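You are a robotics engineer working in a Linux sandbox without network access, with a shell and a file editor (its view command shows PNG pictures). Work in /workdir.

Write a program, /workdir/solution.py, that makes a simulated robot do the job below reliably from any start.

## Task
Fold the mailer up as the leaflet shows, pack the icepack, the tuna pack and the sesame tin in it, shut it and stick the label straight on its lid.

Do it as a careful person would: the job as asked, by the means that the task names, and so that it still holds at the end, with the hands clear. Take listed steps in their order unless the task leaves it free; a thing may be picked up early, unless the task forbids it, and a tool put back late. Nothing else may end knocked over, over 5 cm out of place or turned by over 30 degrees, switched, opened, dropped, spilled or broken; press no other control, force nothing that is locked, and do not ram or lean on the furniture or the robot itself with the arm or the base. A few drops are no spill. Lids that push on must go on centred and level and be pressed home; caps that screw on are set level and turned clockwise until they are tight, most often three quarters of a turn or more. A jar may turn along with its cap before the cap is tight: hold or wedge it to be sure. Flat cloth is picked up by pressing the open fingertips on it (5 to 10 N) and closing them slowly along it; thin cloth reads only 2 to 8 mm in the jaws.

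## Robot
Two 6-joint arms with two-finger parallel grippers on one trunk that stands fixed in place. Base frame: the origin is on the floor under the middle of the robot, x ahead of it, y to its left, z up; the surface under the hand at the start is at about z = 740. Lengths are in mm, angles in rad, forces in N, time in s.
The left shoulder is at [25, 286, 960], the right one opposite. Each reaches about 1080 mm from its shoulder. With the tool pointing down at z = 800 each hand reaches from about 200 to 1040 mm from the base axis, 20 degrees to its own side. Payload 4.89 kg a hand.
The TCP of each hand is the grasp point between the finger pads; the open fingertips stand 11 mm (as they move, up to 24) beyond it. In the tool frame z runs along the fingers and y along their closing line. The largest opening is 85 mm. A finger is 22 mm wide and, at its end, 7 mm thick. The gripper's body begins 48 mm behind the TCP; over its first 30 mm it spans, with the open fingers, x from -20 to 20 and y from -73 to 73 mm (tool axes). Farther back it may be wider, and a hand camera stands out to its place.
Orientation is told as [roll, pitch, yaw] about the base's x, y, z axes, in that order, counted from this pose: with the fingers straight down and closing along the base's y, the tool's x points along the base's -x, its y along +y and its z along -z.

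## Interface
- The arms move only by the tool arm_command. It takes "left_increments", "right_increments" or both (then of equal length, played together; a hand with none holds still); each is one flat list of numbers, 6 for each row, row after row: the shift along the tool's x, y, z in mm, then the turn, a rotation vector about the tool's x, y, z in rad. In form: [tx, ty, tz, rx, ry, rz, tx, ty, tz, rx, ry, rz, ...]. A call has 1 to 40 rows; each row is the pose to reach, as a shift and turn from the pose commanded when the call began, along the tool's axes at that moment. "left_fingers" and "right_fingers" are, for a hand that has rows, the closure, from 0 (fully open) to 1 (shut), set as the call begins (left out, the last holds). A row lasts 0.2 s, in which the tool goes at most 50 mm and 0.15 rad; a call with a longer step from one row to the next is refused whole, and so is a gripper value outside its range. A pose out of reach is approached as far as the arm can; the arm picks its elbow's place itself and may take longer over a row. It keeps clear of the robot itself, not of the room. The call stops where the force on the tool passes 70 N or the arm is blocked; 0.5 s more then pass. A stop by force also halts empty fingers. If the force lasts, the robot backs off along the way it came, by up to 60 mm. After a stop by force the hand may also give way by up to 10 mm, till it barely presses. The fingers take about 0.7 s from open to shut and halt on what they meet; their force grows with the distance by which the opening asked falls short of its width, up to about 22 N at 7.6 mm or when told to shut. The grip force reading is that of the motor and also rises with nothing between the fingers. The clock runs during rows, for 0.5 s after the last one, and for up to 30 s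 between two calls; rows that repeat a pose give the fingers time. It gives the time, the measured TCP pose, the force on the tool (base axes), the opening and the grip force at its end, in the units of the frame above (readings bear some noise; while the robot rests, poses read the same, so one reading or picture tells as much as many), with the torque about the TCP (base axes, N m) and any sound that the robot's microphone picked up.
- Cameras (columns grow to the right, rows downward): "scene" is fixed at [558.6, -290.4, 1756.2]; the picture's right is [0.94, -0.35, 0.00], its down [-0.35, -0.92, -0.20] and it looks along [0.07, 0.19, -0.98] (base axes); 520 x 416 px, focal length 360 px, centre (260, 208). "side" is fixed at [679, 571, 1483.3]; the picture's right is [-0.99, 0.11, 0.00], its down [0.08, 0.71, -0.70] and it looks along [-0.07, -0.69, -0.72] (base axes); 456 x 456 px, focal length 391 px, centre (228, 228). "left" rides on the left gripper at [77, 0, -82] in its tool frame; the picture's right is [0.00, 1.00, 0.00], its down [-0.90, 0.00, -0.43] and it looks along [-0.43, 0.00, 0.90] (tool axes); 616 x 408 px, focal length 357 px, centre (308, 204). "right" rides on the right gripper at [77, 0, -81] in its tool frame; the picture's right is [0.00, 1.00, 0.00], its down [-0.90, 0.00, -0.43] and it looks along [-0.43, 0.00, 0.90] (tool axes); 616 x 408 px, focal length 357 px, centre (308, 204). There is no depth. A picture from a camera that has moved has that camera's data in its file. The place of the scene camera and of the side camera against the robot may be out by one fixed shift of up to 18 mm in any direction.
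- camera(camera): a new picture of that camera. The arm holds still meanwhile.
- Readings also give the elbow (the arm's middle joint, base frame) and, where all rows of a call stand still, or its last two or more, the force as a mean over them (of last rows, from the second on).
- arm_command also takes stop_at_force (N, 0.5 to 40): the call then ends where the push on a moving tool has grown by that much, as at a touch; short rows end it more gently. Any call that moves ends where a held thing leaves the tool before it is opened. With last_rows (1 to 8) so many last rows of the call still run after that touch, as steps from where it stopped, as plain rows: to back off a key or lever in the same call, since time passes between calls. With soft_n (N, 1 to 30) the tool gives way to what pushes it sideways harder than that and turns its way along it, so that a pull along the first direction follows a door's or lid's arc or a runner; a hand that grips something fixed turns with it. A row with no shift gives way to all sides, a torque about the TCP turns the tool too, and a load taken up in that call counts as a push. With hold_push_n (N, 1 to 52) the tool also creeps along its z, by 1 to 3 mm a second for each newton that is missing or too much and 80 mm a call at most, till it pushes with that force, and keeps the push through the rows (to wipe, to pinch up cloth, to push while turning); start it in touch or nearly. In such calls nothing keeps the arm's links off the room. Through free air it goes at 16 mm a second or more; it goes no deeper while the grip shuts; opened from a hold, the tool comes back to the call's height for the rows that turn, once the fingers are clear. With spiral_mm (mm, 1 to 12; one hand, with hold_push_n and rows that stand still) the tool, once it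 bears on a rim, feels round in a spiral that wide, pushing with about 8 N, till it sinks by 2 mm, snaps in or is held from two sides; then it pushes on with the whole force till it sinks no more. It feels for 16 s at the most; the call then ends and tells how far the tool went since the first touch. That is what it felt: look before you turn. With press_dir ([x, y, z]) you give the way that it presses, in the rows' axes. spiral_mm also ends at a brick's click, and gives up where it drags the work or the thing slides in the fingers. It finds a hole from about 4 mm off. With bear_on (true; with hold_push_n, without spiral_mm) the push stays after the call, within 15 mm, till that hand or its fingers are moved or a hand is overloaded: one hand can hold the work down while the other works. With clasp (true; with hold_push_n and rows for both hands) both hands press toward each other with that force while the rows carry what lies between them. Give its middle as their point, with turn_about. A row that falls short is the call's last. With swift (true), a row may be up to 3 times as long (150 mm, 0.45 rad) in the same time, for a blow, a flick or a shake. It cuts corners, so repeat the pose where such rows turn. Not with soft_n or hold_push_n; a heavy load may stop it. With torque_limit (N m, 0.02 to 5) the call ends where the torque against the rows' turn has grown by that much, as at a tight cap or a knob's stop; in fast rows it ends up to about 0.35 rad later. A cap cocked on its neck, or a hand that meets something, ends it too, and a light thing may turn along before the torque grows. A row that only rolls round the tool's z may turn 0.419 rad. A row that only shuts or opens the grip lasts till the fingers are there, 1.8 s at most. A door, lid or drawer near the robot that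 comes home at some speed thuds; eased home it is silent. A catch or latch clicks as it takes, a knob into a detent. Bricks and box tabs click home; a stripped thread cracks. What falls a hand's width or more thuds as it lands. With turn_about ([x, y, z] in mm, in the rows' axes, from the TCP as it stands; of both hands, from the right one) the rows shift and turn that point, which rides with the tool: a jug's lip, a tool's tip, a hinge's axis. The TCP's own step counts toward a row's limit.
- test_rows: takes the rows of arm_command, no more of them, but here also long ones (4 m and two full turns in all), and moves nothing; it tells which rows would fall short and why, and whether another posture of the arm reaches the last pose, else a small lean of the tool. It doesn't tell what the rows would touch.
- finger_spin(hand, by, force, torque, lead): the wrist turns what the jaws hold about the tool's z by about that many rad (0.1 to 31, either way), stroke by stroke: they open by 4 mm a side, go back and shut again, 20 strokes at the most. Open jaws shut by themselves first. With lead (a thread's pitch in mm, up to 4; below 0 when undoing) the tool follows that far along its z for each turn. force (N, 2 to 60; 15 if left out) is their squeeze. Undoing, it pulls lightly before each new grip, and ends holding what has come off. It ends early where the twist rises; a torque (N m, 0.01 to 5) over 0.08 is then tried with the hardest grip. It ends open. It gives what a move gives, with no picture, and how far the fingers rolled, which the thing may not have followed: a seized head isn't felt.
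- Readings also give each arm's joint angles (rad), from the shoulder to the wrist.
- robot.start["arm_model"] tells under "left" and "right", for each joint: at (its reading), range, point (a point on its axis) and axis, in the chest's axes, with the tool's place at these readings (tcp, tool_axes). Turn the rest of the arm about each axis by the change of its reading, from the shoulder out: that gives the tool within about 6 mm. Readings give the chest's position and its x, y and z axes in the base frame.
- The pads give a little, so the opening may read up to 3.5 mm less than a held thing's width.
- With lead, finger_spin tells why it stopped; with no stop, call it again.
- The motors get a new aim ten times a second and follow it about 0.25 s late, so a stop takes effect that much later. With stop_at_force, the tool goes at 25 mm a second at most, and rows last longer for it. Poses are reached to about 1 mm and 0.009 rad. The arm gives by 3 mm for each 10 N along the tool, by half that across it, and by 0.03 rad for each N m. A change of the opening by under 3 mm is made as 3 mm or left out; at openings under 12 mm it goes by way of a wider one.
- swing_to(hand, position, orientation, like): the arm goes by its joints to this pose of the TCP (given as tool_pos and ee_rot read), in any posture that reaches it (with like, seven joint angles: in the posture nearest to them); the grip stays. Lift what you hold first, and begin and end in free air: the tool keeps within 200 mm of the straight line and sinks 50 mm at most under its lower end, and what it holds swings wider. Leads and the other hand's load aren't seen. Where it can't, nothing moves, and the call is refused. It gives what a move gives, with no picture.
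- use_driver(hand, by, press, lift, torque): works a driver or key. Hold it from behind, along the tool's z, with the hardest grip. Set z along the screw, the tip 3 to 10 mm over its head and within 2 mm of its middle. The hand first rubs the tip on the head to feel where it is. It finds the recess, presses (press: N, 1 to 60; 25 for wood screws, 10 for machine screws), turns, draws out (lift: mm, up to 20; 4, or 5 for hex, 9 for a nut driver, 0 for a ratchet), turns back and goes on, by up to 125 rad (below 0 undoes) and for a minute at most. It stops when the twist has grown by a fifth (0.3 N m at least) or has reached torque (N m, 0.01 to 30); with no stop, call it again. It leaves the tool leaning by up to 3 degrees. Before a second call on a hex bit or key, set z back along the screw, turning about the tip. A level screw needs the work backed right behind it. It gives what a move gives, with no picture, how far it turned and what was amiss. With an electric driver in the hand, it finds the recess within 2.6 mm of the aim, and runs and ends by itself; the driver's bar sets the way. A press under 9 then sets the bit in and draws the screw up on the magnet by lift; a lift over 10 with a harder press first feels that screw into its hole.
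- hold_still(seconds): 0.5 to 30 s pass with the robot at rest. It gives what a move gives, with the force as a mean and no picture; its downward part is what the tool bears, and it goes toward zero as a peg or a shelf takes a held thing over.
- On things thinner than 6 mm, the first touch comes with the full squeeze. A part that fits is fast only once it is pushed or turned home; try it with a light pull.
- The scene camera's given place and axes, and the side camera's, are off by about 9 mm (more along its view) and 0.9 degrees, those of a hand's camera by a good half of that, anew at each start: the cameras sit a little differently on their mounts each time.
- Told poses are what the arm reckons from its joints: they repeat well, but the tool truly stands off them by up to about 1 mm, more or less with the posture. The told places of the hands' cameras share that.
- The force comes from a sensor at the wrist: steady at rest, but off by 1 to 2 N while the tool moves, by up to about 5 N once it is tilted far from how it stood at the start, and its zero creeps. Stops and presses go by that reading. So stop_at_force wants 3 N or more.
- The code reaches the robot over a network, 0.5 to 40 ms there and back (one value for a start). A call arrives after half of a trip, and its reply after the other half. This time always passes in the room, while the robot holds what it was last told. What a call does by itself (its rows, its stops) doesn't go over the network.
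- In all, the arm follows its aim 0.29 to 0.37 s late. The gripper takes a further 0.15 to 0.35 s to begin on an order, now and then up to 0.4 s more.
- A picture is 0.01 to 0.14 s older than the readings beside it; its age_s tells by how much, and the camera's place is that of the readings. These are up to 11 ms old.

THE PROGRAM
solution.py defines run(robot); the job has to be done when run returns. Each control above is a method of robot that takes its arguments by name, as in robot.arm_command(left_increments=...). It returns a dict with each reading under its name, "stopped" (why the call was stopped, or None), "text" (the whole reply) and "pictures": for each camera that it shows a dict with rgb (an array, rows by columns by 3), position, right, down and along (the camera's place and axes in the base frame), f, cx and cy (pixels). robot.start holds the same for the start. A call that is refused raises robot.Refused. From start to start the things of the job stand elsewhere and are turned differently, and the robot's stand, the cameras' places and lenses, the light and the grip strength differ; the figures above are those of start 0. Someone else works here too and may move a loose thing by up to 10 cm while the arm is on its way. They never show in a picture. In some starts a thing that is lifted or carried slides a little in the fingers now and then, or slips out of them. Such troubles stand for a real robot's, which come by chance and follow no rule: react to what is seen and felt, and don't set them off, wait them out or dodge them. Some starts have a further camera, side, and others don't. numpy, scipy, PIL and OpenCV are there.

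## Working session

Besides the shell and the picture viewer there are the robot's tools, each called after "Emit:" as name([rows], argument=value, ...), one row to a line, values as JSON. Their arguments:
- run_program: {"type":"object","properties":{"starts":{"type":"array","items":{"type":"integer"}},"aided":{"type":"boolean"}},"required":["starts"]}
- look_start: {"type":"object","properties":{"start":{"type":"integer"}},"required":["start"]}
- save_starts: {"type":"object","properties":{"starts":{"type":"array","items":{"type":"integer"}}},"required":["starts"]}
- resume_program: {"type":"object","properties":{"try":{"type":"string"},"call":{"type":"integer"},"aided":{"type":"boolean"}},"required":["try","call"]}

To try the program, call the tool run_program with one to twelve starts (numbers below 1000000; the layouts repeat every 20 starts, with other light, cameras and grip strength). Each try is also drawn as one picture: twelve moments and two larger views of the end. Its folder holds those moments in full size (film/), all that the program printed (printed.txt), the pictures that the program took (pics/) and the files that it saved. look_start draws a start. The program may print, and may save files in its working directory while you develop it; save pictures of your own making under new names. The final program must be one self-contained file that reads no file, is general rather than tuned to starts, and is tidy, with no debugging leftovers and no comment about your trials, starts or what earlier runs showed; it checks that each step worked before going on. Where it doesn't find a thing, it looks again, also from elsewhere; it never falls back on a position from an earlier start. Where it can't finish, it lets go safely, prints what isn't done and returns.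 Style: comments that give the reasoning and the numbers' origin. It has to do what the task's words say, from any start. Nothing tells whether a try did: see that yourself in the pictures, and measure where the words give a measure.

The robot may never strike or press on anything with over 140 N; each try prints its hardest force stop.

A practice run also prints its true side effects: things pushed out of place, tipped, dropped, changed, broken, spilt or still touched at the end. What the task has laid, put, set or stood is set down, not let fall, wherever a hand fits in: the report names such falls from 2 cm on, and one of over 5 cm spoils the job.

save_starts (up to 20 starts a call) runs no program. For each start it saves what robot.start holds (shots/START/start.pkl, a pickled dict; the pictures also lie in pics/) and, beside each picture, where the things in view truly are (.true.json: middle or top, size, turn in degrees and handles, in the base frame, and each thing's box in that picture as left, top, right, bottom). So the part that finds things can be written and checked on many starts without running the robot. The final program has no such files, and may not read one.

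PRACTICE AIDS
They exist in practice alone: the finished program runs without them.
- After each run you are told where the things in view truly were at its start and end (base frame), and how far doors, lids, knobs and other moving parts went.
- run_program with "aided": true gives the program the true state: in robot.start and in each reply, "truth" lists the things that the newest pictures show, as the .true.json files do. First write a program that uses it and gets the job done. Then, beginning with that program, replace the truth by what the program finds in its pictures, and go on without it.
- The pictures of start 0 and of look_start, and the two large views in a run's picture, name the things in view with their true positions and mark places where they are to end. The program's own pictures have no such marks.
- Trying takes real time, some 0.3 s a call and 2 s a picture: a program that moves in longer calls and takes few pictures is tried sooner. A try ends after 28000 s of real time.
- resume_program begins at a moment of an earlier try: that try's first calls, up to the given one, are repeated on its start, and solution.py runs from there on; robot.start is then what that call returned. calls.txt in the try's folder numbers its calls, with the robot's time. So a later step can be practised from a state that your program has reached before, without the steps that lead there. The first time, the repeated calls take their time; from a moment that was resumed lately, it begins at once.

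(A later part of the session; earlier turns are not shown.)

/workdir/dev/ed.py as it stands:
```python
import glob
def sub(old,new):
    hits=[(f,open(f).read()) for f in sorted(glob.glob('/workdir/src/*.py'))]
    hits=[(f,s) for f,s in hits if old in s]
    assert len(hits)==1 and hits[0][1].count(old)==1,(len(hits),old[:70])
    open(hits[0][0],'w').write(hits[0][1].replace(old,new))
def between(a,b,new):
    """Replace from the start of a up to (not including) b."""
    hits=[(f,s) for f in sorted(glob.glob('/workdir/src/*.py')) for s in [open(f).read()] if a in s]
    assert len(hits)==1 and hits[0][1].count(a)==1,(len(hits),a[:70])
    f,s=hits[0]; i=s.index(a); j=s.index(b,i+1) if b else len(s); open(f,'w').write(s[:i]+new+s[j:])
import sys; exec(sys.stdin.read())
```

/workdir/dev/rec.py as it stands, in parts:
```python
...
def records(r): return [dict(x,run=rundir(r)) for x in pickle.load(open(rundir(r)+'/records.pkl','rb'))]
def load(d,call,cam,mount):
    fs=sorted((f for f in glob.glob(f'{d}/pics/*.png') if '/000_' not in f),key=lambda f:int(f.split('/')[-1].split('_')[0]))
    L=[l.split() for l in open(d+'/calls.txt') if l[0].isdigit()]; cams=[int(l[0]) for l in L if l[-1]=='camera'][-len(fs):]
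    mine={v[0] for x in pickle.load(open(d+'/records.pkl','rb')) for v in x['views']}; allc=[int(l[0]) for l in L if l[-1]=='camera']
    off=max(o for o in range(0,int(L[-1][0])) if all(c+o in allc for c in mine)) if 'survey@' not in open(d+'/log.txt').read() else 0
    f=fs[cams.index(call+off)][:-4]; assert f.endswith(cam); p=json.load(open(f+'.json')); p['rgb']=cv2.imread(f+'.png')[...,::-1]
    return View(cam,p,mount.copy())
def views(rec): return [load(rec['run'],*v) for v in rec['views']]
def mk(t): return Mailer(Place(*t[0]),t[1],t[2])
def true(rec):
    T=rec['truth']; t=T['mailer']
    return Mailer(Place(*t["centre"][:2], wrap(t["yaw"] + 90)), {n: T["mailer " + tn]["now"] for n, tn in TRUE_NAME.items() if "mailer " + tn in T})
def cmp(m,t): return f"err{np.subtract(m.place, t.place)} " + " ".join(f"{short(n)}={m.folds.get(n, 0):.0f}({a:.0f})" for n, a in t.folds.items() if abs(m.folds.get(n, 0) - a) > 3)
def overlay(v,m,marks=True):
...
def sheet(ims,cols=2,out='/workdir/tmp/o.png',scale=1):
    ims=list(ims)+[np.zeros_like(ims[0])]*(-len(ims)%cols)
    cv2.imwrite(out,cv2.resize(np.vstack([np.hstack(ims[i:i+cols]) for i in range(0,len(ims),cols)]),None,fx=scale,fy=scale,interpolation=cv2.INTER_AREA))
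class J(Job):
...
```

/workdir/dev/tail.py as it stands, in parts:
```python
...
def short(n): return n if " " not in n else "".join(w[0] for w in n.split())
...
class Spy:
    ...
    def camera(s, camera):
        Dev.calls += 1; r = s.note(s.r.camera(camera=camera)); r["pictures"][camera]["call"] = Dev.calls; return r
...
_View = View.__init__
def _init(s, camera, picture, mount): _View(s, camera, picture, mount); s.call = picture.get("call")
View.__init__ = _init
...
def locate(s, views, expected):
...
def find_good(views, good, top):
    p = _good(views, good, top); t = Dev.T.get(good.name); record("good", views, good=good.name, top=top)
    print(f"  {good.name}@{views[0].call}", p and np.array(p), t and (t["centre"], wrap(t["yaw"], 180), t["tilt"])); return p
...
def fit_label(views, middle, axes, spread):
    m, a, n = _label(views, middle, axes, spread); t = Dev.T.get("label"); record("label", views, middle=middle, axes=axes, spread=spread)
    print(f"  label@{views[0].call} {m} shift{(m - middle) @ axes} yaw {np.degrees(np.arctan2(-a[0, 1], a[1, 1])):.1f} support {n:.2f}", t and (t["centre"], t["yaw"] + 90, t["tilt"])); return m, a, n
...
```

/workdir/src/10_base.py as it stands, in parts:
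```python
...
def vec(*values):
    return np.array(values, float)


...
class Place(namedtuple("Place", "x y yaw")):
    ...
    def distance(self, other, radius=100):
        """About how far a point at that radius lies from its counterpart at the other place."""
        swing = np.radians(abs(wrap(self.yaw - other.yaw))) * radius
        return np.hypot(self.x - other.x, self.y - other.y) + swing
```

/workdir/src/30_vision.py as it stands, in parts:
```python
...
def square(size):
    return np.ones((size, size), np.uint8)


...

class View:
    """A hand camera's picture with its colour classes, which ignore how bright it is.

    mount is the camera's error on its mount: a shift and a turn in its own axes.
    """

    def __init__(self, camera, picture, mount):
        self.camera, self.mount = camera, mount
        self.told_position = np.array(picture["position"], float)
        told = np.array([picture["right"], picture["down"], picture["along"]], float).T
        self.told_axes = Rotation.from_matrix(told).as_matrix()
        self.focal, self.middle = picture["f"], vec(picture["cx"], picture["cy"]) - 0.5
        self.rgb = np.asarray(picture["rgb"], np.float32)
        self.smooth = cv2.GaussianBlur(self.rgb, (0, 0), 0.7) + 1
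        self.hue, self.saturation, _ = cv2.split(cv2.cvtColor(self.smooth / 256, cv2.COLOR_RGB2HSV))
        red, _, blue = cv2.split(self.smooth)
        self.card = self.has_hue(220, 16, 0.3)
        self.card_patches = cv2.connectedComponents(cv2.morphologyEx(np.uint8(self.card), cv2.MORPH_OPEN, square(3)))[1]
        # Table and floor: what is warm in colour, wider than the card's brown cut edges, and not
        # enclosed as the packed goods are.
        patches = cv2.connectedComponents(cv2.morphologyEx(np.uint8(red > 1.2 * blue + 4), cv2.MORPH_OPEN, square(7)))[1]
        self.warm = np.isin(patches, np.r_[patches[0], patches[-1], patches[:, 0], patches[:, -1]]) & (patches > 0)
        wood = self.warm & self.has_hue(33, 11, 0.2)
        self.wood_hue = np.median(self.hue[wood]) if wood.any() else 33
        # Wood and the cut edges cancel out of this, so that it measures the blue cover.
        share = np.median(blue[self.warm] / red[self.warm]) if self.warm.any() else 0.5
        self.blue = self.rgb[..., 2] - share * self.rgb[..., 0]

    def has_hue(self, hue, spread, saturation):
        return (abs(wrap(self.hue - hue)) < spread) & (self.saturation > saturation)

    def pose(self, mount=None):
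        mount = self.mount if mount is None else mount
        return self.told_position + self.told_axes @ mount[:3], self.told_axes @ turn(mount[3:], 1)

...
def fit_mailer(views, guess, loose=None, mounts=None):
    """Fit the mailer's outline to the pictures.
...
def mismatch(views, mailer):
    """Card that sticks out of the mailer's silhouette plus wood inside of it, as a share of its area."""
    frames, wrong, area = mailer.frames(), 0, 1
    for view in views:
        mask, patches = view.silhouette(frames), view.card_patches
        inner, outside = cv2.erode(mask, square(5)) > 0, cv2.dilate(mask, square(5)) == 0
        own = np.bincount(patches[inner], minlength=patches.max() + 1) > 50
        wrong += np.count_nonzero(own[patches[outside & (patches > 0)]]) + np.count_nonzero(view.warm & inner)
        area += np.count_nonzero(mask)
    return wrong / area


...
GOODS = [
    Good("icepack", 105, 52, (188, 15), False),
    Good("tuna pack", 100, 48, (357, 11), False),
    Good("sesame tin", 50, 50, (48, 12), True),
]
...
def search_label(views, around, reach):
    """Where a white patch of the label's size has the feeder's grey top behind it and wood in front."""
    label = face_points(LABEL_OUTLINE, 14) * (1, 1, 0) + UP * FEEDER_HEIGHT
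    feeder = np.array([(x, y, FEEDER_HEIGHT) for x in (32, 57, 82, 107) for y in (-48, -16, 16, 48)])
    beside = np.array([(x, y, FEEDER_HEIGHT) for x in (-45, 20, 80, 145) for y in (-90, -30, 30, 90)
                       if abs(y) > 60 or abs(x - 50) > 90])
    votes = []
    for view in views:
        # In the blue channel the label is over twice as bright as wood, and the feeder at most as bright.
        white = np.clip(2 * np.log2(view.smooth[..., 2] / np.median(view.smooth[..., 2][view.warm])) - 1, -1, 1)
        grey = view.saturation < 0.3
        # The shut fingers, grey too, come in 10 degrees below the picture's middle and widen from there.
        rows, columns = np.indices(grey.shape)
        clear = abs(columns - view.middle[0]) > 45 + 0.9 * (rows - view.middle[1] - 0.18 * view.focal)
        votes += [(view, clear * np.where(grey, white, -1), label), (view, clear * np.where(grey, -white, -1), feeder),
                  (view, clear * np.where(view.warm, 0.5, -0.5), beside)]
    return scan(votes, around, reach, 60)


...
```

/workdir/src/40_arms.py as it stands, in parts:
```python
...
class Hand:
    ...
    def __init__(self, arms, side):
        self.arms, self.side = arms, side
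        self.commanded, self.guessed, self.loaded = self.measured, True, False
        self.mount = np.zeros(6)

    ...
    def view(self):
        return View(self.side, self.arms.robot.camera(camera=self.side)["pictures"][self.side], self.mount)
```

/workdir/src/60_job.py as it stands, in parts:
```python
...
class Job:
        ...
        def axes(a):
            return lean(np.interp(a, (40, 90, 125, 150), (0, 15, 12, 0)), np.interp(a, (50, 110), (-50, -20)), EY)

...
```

```bash
cd /workdir && python3 dev/rec.py <<'EOF'
R=records('057_start27'); r=[x for x in R if x['kind']=='calibrate'][0]; V=views(r)
m,n=fit_mailer(V,mk(r['before']),mounts={'left':V[0].mount,'right':V[3].mount} if False else None)
mounts={'left':np.zeros(6),'right':np.zeros(6)}
for v in V: v.mount=mounts[v.camera]
m,n=fit_mailer(V,mk(r['before']),mounts=mounts); print(n,mounts,cmp(m,true(r)))
print([round(mismatch([v],m),4) for v in V])
sheet([overlay(v,m) for v in V],2)
EOF
```

```text
856 {'left': array([ 1.2,  1.4,  4.5, -0.1, -0.1, -0.3]), 'right': array([ 3.2,  2.7, -0.3,  0. , -0.4, -0.7])} err[-0.   0.4  0.1] 
[np.float64(0.0), np.float64(0.053), np.float64(0.0), np.float64(0.0), np.float64(0.0), np.float64(0.0)]
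```

View /workdir/tmp/o.png

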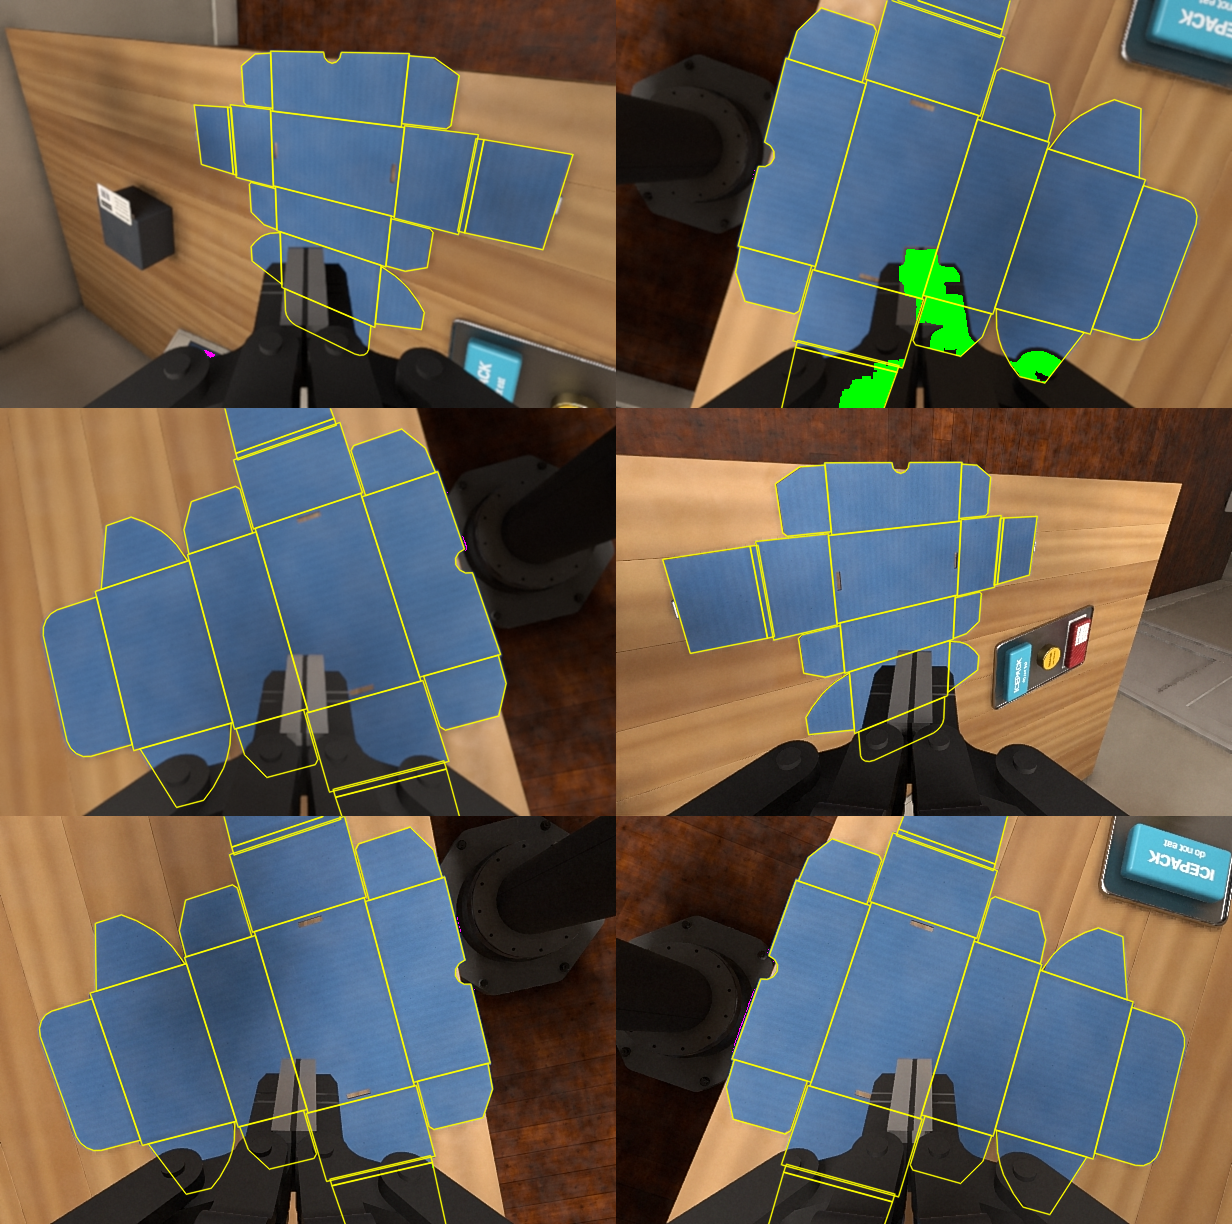

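```bash
cd /workdir && cat > tmp/cast.py <<'EOF'
import os,collections
rows=[]
for d in sorted(glob.glob('runs/05[1-7]*')):
    if not os.path.exists(d+'/records.pkl'): continue
    for cam in ('left','right'):
        fs=sorted(glob.glob(f'{d}/pics/*_{cam}.png'))[1:14]
        G=[];W=[];C=[]
        for f in fs:
            p=json.load(open(f[:-4]+'.json')); p['rgb']=cv2.imread(f)[...,::-1]; v=View(cam,p,np.zeros(6))
            reg=np.r_[v.smooth[365:405,200:280].reshape(-1,3),v.smooth[365:405,336:416].reshape(-1,3)]
            G.append(reg.mean(0)); w=v.warm&v.has_hue(33,11,0.2)
            if w.any(): W.append(np.median(v.smooth[w],axis=0))
            if v.card.sum()>3000: C.append(np.median(v.smooth[v.card],axis=0))
        if not C: continue
        G,W,C=map(np.array,(G,W,C)); rb=lambda a:a[:,0]/a[:,2]
        print(os.path.basename(d),cam[0],'grip %3.0f r/b %.2f..%.2f g/b %.2f | wood %3.0f r/b %.2f..%.2f | card %3.0f r/b %.2f..%.2f'%(np.median(G[:,1]),rb(G).min(),rb(G).max(),np.median(G[:,1]/G[:,2]),np.median(W[:,1]),rb(W).min(),rb(W).max(),np.median(C[:,1]),rb(C).min(),rb(C).max()))
EOF
python3 dev/rec.py < tmp/cast.py
```

```text
051_start100 l grip  24 r/b 1.07..1.15 g/b 1.06 | wood 120 r/b 1.80..1.95 | card  94 r/b 0.50..0.50
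051_start100 r grip  31 r/b 1.19..1.19 g/b 1.08 | wood 115 r/b 2.00..2.04 | card  95 r/b 0.54..0.54
051_start102 l grip  23 r/b 1.02..1.39 g/b 1.04 | wood  93 r/b 1.80..1.95 | card  85 r/b 0.46..0.47
051_start102 r grip  27 r/b 1.04..1.09 g/b 1.04 | wood  95 r/b 1.73..1.95 | card  88 r/b 0.45..0.46
051_start104 l grip  21 r/b 1.09..1.38 g/b 1.08 | wood 120 r/b 1.79..1.99 | card  93 r/b 0.49..0.49
051_start104 r grip  54 r/b 0.75..1.64 g/b 1.12 | wood 120 r/b 1.70..2.05 | card  98 r/b 0.50..0.50
051_start106 l grip  40 r/b 0.92..0.95 g/b 0.98 | wood 160 r/b 1.58..1.63 | card 131 r/b 0.43..0.43
051_start106 r grip  60 r/b 1.04..1.12 g/b 1.06 | wood 167 r/b 1.83..1.91 | card 142 r/b 0.51..0.51
051_start108 l grip  32 r/b 0.92..1.10 g/b 1.03 | wood 116 r/b 1.71..1.77 | card  98 r/b 0.42..0.43
051_start108 r grip  56 r/b 0.78..1.43 g/b 1.21 | wood 115 r/b 1.71..1.74 | card  97 r/b 0.42..0.42
051_start112 l grip  29 r/b 0.92..0.92 g/b 1.00 | wood 111 r/b 1.61..2.21 | card 148 r/b 0.42..0.42
051_start112 r grip  34 r/b 0.97..1.08 g/b 1.03 | wood 145 r/b 1.73..1.73 | card 149 r/b 0.46..0.47
051_start114 l grip  28 r/b 1.11..1.42 g/b 1.09 | wood 133 r/b 1.55..2.11 | card 112 r/b 0.52..0.52
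051_start114 r grip  34 r/b 1.16..1.25 g/b 1.10 | wood 132 r/b 1.94..2.16 | card 119 r/b 0.53..0.53
051_start115 l grip  52 r/b 0.87..1.18 g/b 1.02 | wood 174 r/b 1.64..1.73 | card 143 r/b 0.45..0.46
051_start115 r grip  47 r/b 0.88..1.11 g/b 0.95 | wood 134 r/b 1.73..1.80 | card 116 r/b 0.45..0.46
051_start117 l grip  27 r/b 1.21..1.67 g/b 1.14 | wood  91 r/b 2.10..2.19 | card  88 r/b 0.54..0.55
051_start117 r grip  30 r/b 1.18..1.22 g/b 1.12 | wood  99 r/b 1.84..2.15 | card 107 r/b 0.52..0.53
051_start119 l grip  37 r/b 1.08..1.25 g/b 1.03 | wood 163 r/b 1.80..1.92 | card 126 r/b 0.51..0.51
051_start119 r grip  44 r/b 1.06..1.11 g/b 1.04 | wood 146 r/b 1.85..1.98 | card 121 r/b 0.51..0.52
052_start20 l grip  29 r/b 1.01..1.30 g/b 1.06 | wood 126 r/b 1.89..1.93 | card 123 r/b 0.48..0.49
052_start20 r grip  26 r/b 1.15..1.44 g/b 1.15 | wood 105 r/b 1.95..2.23 | card 102 r/b 0.51..0.54
052_start22 l grip  30 r/b 1.05..1.29 g/b 1.02 | wood 143 r/b 1.74..1.97 | card 120 r/b 0.50..0.51
052_start22 r grip  34 r/b 1.13..1.22 g/b 1.05 | wood 152 r/b 1.81..2.12 | card 125 r/b 0.53..0.54
052_start32 l grip  29 r/b 0.98..1.41 g/b 0.98 | wood 167 r/b 1.68..1.82 | card 131 r/b 0.47..0.48
052_start32 r grip  38 r/b 0.99..1.03 g/b 1.00 | wood 145 r/b 1.77..1.80 | card 138 r/b 0.47..0.48
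052_start37 l grip  31 r/b 0.95..1.12 g/b 1.00 | wood 127 r/b 1.69..1.76 | card 101 r/b 0.43..0.45
052_start37 r grip  26 r/b 0.89..0.96 g/b 0.99 | wood 112 r/b 1.66..1.73 | card  92 r/b 0.41..0.42
054_start20 l grip  29 r/b 1.01..1.29 g/b 1.06 | wood 126 r/b 1.87..1.94 | card 123 r/b 0.47..0.49
054_start20 r grip  25 r/b 1.16..1.44 g/b 1.15 | wood  98 r/b 1.97..2.24 | card  94 r/b 0.51..0.54
054_start29 l grip  26 r/b 1.08..1.58 g/b 1.06 | wood 114 r/b 1.77..2.04 | card  97 r/b 0.48..0.50
054_start29 r grip  24 r/b 1.11..1.16 g/b 1.07 | wood 113 r/b 1.57..2.03 | card 111 r/b 0.49..0.50
054_start32 l grip  27 r/b 0.98..1.37 g/b 0.98 | wood 158 r/b 1.68..1.82 | card 127 r/b 0.46..0.47
054_start32 r grip  34 r/b 0.98..1.16 g/b 1.01 | wood 155 r/b 1.73..1.82 | card 141 r/b 0.47..0.48
054_start35 l grip  21 r/b 1.02..1.40 g/b 1.06 | wood 141 r/b 1.82..1.93 | card 115 r/b 0.48..0.49
054_start35 r grip  74 r/b 0.73..1.66 g/b 1.16 | wood 125 r/b 1.79..1.95 | card 122 r/b 0.48..0.49
055_start20 l grip  29 r/b 1.01..1.29 g/b 1.06 | wood 125 r/b 1.86..1.94 | card 118 r/b 0.47..0.49
055_start20 r grip  23 r/b 1.16..1.41 g/b 1.15 | wood  97 r/b 1.98..2.22 | card  94 r/b 0.51..0.54
055_start21 l grip  31 r/b 0.98..1.17 g/b 1.01 | wood 129 r/b 1.64..1.85 | card 107 r/b 0.45..0.47
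055_start21 r grip  33 r/b 0.98..1.12 g/b 1.02 | wood 112 r/b 1.82..1.89 | card 102 r/b 0.45..0.46
055_start24 l grip  29 r/b 0.99..1.14 g/b 1.04 | wood 138 r/b 1.72..1.85 | card 127 r/b 0.48..0.49
055_start24 r grip  36 r/b 0.98..1.11 g/b 1.00 | wood 144 r/b 1.65..1.90 | card 129 r/b 0.46..0.48
055_start25 l grip  29 r/b 0.92..1.09 g/b 0.99 | wood 124 r/b 1.71..1.77 | card 101 r/b 0.43..0.44
055_start25 r grip  30 r/b 1.04..1.17 g/b 1.04 | wood 111 r/b 1.87..2.02 | card  94 r/b 0.48..0.49
056_start25 l grip  29 r/b 0.96..1.79 g/b 1.00 | wood 123 r/b 1.57..1.78 | card 107 r/b 0.43..0.49
056_start25 r grip  29 r/b 1.04..1.10 g/b 1.05 | wood 117 r/b 1.90..1.93 | card  99 r/b 0.47..0.48
057_start26 l grip  19 r/b 1.09..1.50 g/b 1.10 | wood 140 r/b 1.76..2.03 | card 123 r/b 0.51..0.53
057_start26 r grip  31 r/b 1.14..1.52 g/b 1.08 | wood 156 r/b 1.85..2.17 | card 138 r/b 0.54..0.56
057_start27 l grip  29 r/b 1.13..1.49 g/b 1.06 | wood 124 r/b 1.97..2.21 | card 111 r/b 0.52..0.54
057_start27 r grip  34 r/b 1.16..1.21 g/b 1.06 | wood 121 r/b 1.91..2.22 | card 120 r/b 0.52..0.54
057_start28 l grip  24 r/b 0.97..1.21 g/b 1.02 | wood 113 r/b 1.78..1.87 | card  99 r/b 0.44..0.47
057_start28 r grip  24 r/b 1.06..1.17 g/b 1.07 | wood 125 r/b 1.77..2.00 | card 118 r/b 0.48..0.49
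057_start30 l grip  22 r/b 1.02..1.24 g/b 1.03 | wood 105 r/b 1.78..1.90 | card  86 r/b 0.45..0.47
057_start30 r grip  25 r/b 1.05..1.23 g/b 1.05 | wood 111 r/b 1.86..1.96 | card  95 r/b 0.47..0.48
057_start31 l grip  40 r/b 0.92..1.07 g/b 0.99 | wood 144 r/b 1.66..1.77 | card 116 r/b 0.43..0.45
057_start31 r grip  35 r/b 0.94..1.09 g/b 0.97 | wood 119 r/b 1.73..1.81 | card 108 r/b 0.44..0.45
057_start40 l grip  32 r/b 1.01..1.28 g/b 1.04 | wood 132 r/b 1.76..1.93 | card 109 r/b 0.48..0.50
057_start40 r grip  31 r/b 0.98..1.06 g/b 1.02 | wood 124 r/b 1.83..1.89 | card 104 r/b 0.46..0.47
```

```bash
cd /workdir && python3 dev/rec.py <<'EOF'
import os
A=[]
for d in sorted(glob.glob('runs/05[1-7]*')):
    if not os.path.exists(d+'/records.pkl') or '053' in d or '056' in d: continue
    for cam in ('left','right'):
        out=[]
        for f in sorted(glob.glob(f'{d}/pics/*_{cam}.png'))[1:3]:
            p=json.load(open(f[:-4]+'.json')); p['rgb']=cv2.imread(f)[...,::-1]; v=View(cam,p,np.zeros(6))
            c=np.median(v.smooth[v.card],axis=0) if v.card.any() else np.ones(3); out.append((v.card.sum(),c[0]/c[2],c[1]/c[2]))
        A.append(np.ravel(out))
A=np.array(A); np.set_printoptions(precision=3)
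print(np.median(A,0)); print(A[::2].min(0),A[1::2].min(0)); print(A.max(0))
ok=A[:,0]>2000; print(np.abs(A[ok,1]-A[ok,4]).max(),np.abs(A[ok,2]-A[ok,5]).max())
EOF
```

```text
[29537.5       0.484     0.717 34796.5       0.482     0.716]
[ 9061.        0.418     0.681 23954.        0.417     0.679] [18282.        0.414     0.673 20775.        0.415     0.67 ]
[52967.        0.555     0.772 51983.        0.55      0.771]
0.012173116207122803 0.010326504707336426
```

```bash
cd /workdir && python3 dev/ed.py <<'EOF'
sub('''    mount is the camera's error on its mount: a shift and a turn in its own axes.
    """

    def __init__(self, camera, picture, mount):
''','''    mount is the camera's error on its mount: a shift and a turn in its own axes. gains, if
    known, take its colour cast out.
    """

    def __init__(self, camera, picture, mount, gains=None):
''')
sub('''        self.rgb = np.asarray(picture["rgb"], np.float32)
''','''        self.rgb = np.float32(picture["rgb"] * (1 if gains is None else gains))
''')
sub('''        # Table and floor: what is warm in colour, wider than the card's brown cut edges, and not
        # enclosed as the packed goods are.
        patches = cv2.connectedComponents(cv2.morphologyEx(np.uint8(red > 1.2 * blue + 4), cv2.MORPH_OPEN, square(7)))[1]
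        self.warm = np.isin(patches, np.r_[patches[0], patches[-1], patches[:, 0], patches[:, -1]]) & (patches > 0)
''','''        # The shut fingers come in 10 degrees below the picture's middle and widen from there.
        rows, columns = np.indices(red.shape)
        self.clear = abs(columns - self.middle[0]) > 45 + 0.9 * (rows - self.middle[1] - 0.18 * self.focal)
        # Table and floor: what is warm in colour, wider than the card's brown cut edges, and not
        # enclosed as the packed goods are.
        patches = number_patches(red > 1.2 * blue + 4, 7)
        self.warm = np.isin(patches, np.r_[patches[0], patches[-1], patches[:, 0], patches[:, -1]]) & (patches > 0)
''')
sub('''        self.card_patches = cv2.connectedComponents(cv2.morphologyEx(np.uint8(self.card), cv2.MORPH_OPEN, square(3)))[1]
''','''        self.card_patches = number_patches(self.card, 3)
''')
sub('''class View:
''','''def number_patches(mask, width):
    """The mask's connected parts that are at least that wide, numbered from 1."""
    return cv2.connectedComponents(cv2.morphologyEx(np.uint8(mask), cv2.MORPH_OPEN, square(width)))[1]


class View:
''')
sub('''    def pose(self, mount=None):
''','''    def white_balance(self):
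        """The gains that give the card its colour in white light; None if too little of it is seen."""
        if np.count_nonzero(self.card) < 5000:
            return None
        colour = np.median(self.smooth[self.card], axis=0)
        return vec(0.66, 1, 1.41) * colour[1] / colour

    def pose(self, mount=None):
''')
sub('''        grey = view.saturation < 0.3
        # The shut fingers, grey too, come in 10 degrees below the picture's middle and widen from there.
        rows, columns = np.indices(grey.shape)
        clear = abs(columns - view.middle[0]) > 45 + 0.9 * (rows - view.middle[1] - 0.18 * view.focal)
''','''        grey, clear = view.saturation < 0.3, view.clear
''')
sub('np.count_nonzero(view.warm & inner)','np.count_nonzero(view.warm & view.clear & inner)')
sub('''        wrong += np.count_nonzero(own[patches[outside & (patches > 0)]]) + np.count''','''        wrong += np.count_nonzero(own[patches[outside & (patches > 0)]])
        wrong += np.count''')
sub('self.mount = np.zeros(6)','self.mount, self.gains = np.zeros(6), None')
sub('''        return View(self.side, self.arms.robot.camera(camera=self.side)["pictures"][self.side], self.mount)
''','''        picture = self.arms.robot.camera(camera=self.side)["pictures"][self.side]
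        if self.gains is None:
            self.gains = View(self.side, picture, self.mount).white_balance()
        return View(self.side, picture, self.mount, self.gains)
''')
EOF
python3 - <<'EOF'
p='/workdir/dev/tail.py'; s=open(p).read()
s=s.replace("def _init(s, camera, picture, mount): _View(s, camera, picture, mount);","def _init(s, camera, picture, *a): _View(s, camera, picture, *a);"); open(p,'w').write(s)
p='/workdir/dev/rec.py'; s=open(p).read()
s=s.replace("    return View(cam,p,mount.copy())","    return View(cam,p,mount.copy(),gains(d,cam))")
s=s.replace("def load(d,call","""import functools
@functools.cache
def gains(d,cam):
    for f in sorted(glob.glob(f'{d}/pics/*_{cam}.png'))[1:]:
        p=json.load(open(f[:-4]+'.json')); p['rgb']=cv2.imread(f)[...,::-1]; g=View(cam,p,np.zeros(6)).white_balance()
        if g is not None: return g
def load(d,call""")
open(p,'w').write(s)
EOF
cat tmp/reloc.py; cat > tmp/recheck.py <<'EOF'
# replays every recorded look with the present sources
for run in RUNS:
    worst=[0,0,0]; out=[]
    for r in records(run):
        k=r['kind']
        if k not in ('locate','good','label','calibrate','map_table'): continue
        V=views(r); T=r['truth']
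        if k=='locate':
            m0=mk(r['before']); j=J(m0); j.latched=set(n for n,a in m0.folds.items() if a==90); m,seen=j.locate(V,r['expected']); t=true(r); e=np.abs(np.subtract(m.place,t.place)); mis=mismatch(V,m)
            worst=np.maximum(worst,[e[:2].max(),e[2],mis*1000])
            bad={short(n):(round(m.folds.get(n,0)),round(a)) for n,a in t.folds.items() if abs(m.folds.get(n,0)-a)>9}
            if bad or not seen: out.append(f"loc@{r['views'][0][0]} {seen} {bad}")
        elif k=='good':
            g=[x for x in GOODS if x.name==r['good']][0]; p=find_good(V,g,r['top']); t=T.get(g.name)
            if t and abs(t['centre'][2]+8-740-r['top'])<6 and (p is None or np.hypot(p.x-t['centre'][0],p.y-t['centre'][1])>5): out.append(f"{g.name}@{r['views'][0][0]} {p and np.array(p)} {t['centre']}")
        elif k=='label':
            m,a,n=fit_label(V,r['middle'],r['axes'],r['spread']); out.append(f"lab {n:.2f} {np.linalg.norm(m[:2]-T['label']['centre'][:2]):.1f}")
        elif k=='calibrate':
            mounts={'left':np.zeros(6),'right':np.zeros(6)}
            for v in V: v.mount=mounts[v.camera]
            m,n=fit_mailer(V,mk(r['before']),mounts=mounts); out.append(f"cal {n} {mismatch(V,m):.4f}")
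    print(run,np.array(worst),'; '.join(out),flush=True)
EOF
(echo "RUNS=['057_start27','057_start26','057_start31','055_start25']"; cat tmp/recheck.py) | python3 dev/rec.py & (echo "RUNS=['057_start28','057_start30','057_start40','055_start20']"; cat tmp/recheck.py) | python3 dev/rec.py; wait
```

```text
import os
for d in RUNS:
    print('##',d); latched=set()
    for r in records(d):
        if r['kind']!='locate': continue
        b=mk(r['before']); j=J(b); j.latched={n for n,a in b.folds.items() if a==90}
        V=views(r); t0=time.time(); m,seen=j.locate(V,r['expected']); t=true(r)
        e=abs(np.subtract(m.place,t.place)); mf=mismatch(V,m)
        if not seen or mf>0.006 or e.max()>2 or any(abs(m.folds.get(n,0)-a)>6 for n,a in t.folds.items()): print(r['views'][0][0],seen,round(mf,4),round(time.time()-t0,1),cmp(m,t))
057_start28 [1.6 0.9 5.3] cal 755 0.0000; loc@118 True {'rfe': (0, -10)}; loc@135 True {'lfe': (-1, -10)}; loc@144 True {'lfe': (-1, -10)}; loc@192 True {'front': (77, 90)}; lab 0.94 1.3; lab 0.89 2.1; lab 1.00 0.9
057_start27 [0 0 0] icepack@16 [716.3 341.    5.7] [723.0, 343.0, 752.0]; cal 839 0.0000; cal 838 0.0000; icepack@58 [718. 342.   6.] [723.0, 343.0, 752.0]; cal 835 0.0000; icepack@79 [718.1 341.8   6.8] [723.0, 343.0, 752.0]; cal 840 0.0000; cal 832 0.0000
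057_start30 [1.4 0.6 2.7] icepack@4 [769.1 329.5  77. ] [774.0, 331.0, 752.0]; icepack@16 [769.  329.7  76.5] [774.0, 331.0, 752.0]; sesame tin@16 [688.3 345.4 -40.4] [693.0, 350.0, 752.0]; cal 867 0.0000; icepack@16 [768.5 330.3  77.1] [774.0, 331.0, 752.0]; loc@152 True {'front': (88, 79)}; sesame tin@300 [695.6 354.9  51.8] [693.0, 350.0, 752.0]; lab 0.94 1.1; lab 0.86 1.6; lab 1.00 0.5
057_start26 [0.7 0.8 2.1] icepack@4 [712.8 410.8  29.1] [711.0, 417.0, 752.0]; tuna pack@4 [794.4 262.6  28.6] [793.0, 273.0, 752.0]; sesame tin@4 [754.9 339.9   0. ] [752.0, 345.0, 752.0]; icepack@16 [712.8 410.6  28.6] [711.0, 417.0, 752.0]; tuna pack@16 [794.1 261.9  29.2] [793.0, 273.0, 752.0]; sesame tin@16 [754.9 339.5   0. ] [752.0, 345.0, 752.0]; cal 799 0.0000; tuna pack@16 [789.2 268.5  29.1] [793.0, 273.0, 752.0]; loc@190 True {'front': (78, 90)}; lab 0.68 0.3; lab 0.88 1.0; lab 1.00 0.4
057_start40 [1.1 0.6 3.2] tuna pack@4 [736.6 264.6 -73.2] [743.0, 262.0, 752.0]; tuna pack@16 [736.4 264.9 -72.9] [743.0, 262.0, 752.0]; cal 798 0.0000; loc@182 True {'front': (77, 90)}; sesame tin@296 [667.4 247.4  56.3] [664.0, 238.0, 752.0]; lab 0.95 0.8; lab 0.88 1.9; lab 1.00 0.8
057_start31 [1.2 0.6 2.9] icepack@3 [759.5 286.2   2.7] [794.0, 272.0, 752.0]; tuna pack@3 None [844.0, 430.0, 752.0]; sesame tin@3 [822.1 358.9 -45. ] [819.0, 351.0, 752.0]; icepack@3 [785.6 272.7 -17.9] [794.0, 272.0, 752.0]; tuna pack@3 [836.8 427.2 -16.4] [844.0, 430.0, 752.0]; sesame tin@3 [813.7 352.3 -34.5] [819.0, 351.0, 752.0]; icepack@22 [764.7 284.5 -17.5] [794.0, 272.0, 752.0]; tuna pack@22 None [844.0, 430.0, 752.0]; sesame tin@22 [822.3 358.1 -45. ] [819.0, 351.0, 752.0]; icepack@22 [786.1 272.1 -17.4] [794.0, 272.0, 752.0]; tuna pack@22 [837.2 427.2 -17.8] [844.0, 430.0, 752.0]; cal 701 0.0000; loc@197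 True {'front': (79, 90)}; sesame tin@308 [809.5 303.1 -90. ] [807.0, 294.0, 752.0]; lab 0.97 0.7; lab 0.88 1.3; lab 1.00 0.7
055_start20 [1.3 0.9 3.1] icepack@4 [576.7 213.4 -73.5] [584.0, 214.0, 752.0]; tuna pack@4 [731.4 261.1 -72.8] [743.0, 262.0, 752.0]; sesame tin@4 [656.5 236.7   0. ] [664.0, 238.0, 752.0]; icepack@16 [577.  214.  -73.8] [584.0, 214.0, 752.0]; tuna pack@16 [731.2 261.2 -72.5] [743.0, 262.0, 752.0]; sesame tin@16 [655.9 237.2   0. ] [664.0, 238.0, 752.0]; cal 779 0.0000; icepack@233 [594.7 300.7  84.6] [594.0, 306.0, 752.0]; icepack@258 [570.2 -69.4  88.8] [570.0, -75.0, 751.0]; tuna pack@290 None [571.0, -80.0, 767.0]; lab 0.97 2.0; lab 0.88 2.2; lab 1.00 0.7
055_start25 [1.4 0.6 3.4] icepack@4 [731.1 302.9  19.5] [742.0, 299.0, 752.0]; tuna pack@4 [678.3 455.9  19.8] [687.0, 455.0, 752.0]; sesame tin@4 [707.  378.7 -90. ] [714.0, 377.0, 752.0]; icepack@16 [730.6 303.1  19.9] [742.0, 299.0, 752.0]; tuna pack@16 [677.9 455.4  19.4] [687.0, 455.0, 752.0]; sesame tin@16 [707.  378.7 -90. ] [714.0, 377.0, 752.0]; cal 803 0.0000; loc@182 True {'front': (80, 90)}; tuna pack@282 None [519.0, -6.0, 767.0]
```

```bash
cd /workdir && for d in runs/057*; do echo $d; awk '/^== icepack/{p=1} /^== fold_tuck/{p=0} p' $d/log.txt | grep -E "^  (icepack|tuna pack|sesame tin)@" | sed -E 's/^  (...)[a-z ]*@/\1 /; s/\.0//g; s/, [-0-9]+, [0-9]+\)//' | tr '\n' ';' ; echo; done; python3 dev/ed.py <<'EOF'
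sub('''            # It may have been moved meanwhile.
''','''            # It may have been moved meanwhile. From here, its side and its image in the tray can add 10 mm.
''')
sub('self.goods[good].distance(place, 0) < 6:','self.goods[good].distance(place, 0) < 15:')
EOF
dev/build dev
```

```text
runs/057_start26
ice 239 [710.5 416.7  29.1] ([711, 417, 752];ice 241 [709.3 416.7  29.9] ([711, 417, 752];ice 263 [620.3 -26.  -90. ] ([621, -27, 751];tun 270 [792.2 272.4  29.4] ([793, 273, 752];tun 272 [791.  272.3  30.1] ([793, 273, 752];tun 294 [620.3 -31.2  88.4] ([621, -32, 767];ses 301 [751.6 343.3  18.4] ([752, 345, 752];ses 303 [750.7 344.9 -36. ] ([752, 345, 752];ses 325 [619.9 -28.7 -90. ] ([619, -29, 783];
runs/057_start27

runs/057_start28
ice 244 [522.2 495.2  44.3] ([523, 494, 752];ice 246 [520.8 493.   45. ] ([523, 494, 752];ice 268 [504.9 -13.3  88.6] ([506, -15, 751];tun 275 [640.1 377.6  45. ] ([641, 377, 752];tun 277 [641.3 378.8  45. ] ([641, 377, 752];tun 299 [505.7 -18.9  88.5] ([506, -21, 767];ses 306 [582.4 435.3  45. ] ([582, 435, 752];ses 308 [580.2 439.2 -59.7] ([582, 435, 752];ses 330 [506.1 -20.1  82.9] ([506, -22, 783];
runs/057_start30
ice 232 [774.3 331.4  76.9] ([774, 331, 752];ice 234 [774.  331.2  76.9] ([774, 331, 752];ice 256 [503.1   6.8 -90. ] ([503, 5, 751];tun 263 [612.4 369.2  77.2] ([612, 368, 752];tun 265 [613.  371.4  76.9] ([612, 368, 752];tun 286 [503.4   0.9 -88.2] ([504, 0, 767];ses 293 [693.  349.8 -90. ] ([693, 350, 752];ses 295 [694.3 356.6 -90. ] ([693, 350, 752];ses 298 [693.6 350.1 -45. ] ([693, 350, 752];ses 300 [693.9 354.1 -51.3] ([693, 350, 752];ses 322 [502.9   1.1 -90. ] ([502, 0, 783];
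runs/057_start31
ice 245 [794.1 271.2 -17.5] ([794, 272, 752];ice 247 [794.2 271.5 -17.5] ([794, 272, 752];ice 269 [576.8 -37.3  89.3] ([577, -37, 751];tun 276 [844.6 429.8 -18. ] ([844, 430, 752];tun 278 [843.5 429.7 -18.1] ([844, 430, 752];tun 299 [576.6 -40.4 -90. ] ([577, -41, 767];ses 306 [821.2 350.2 -56.3] ([819, 351, 752];ses 308 [809.5 303.1 -90. ] ([807, 294, 752];ses 311 [808.4 284.7 -45. ] ([805, 285, 752];ses 313 [803.9 288.9 -43.4] ([805, 285, 752];ses 316 [807.5 284.7 -45. ] ([805, 285, 752];ses 318 [804.  288.2 -39.8] ([805, 285, 752];ses 340 [578.  -40.6 -90. ] ([577, -40, 783];
runs/057_start40
ice 232 [584.  213.9 -73.6] ([584, 214, 752];ice 234 [583.6 215.4 -73.2] ([584, 214, 752];ice 256 [569.1 -75.4 -89.3] ([570, -76, 751];tun 263 [743.  262.4 -73.3] ([743, 262, 752];tun 265 [742.7 263.9 -73.2] ([743, 262, 752];tun 287 [569.8 -78.5 -90. ] ([570, -79, 767];ses 294 [664.6 237.5  40.6] ([664, 238, 752];ses 296 [662.4 242.7 -55.7] ([664, 238, 752];ses 318 [567.7 -78.6 -90. ] ([567, -79, 783];
loads
```

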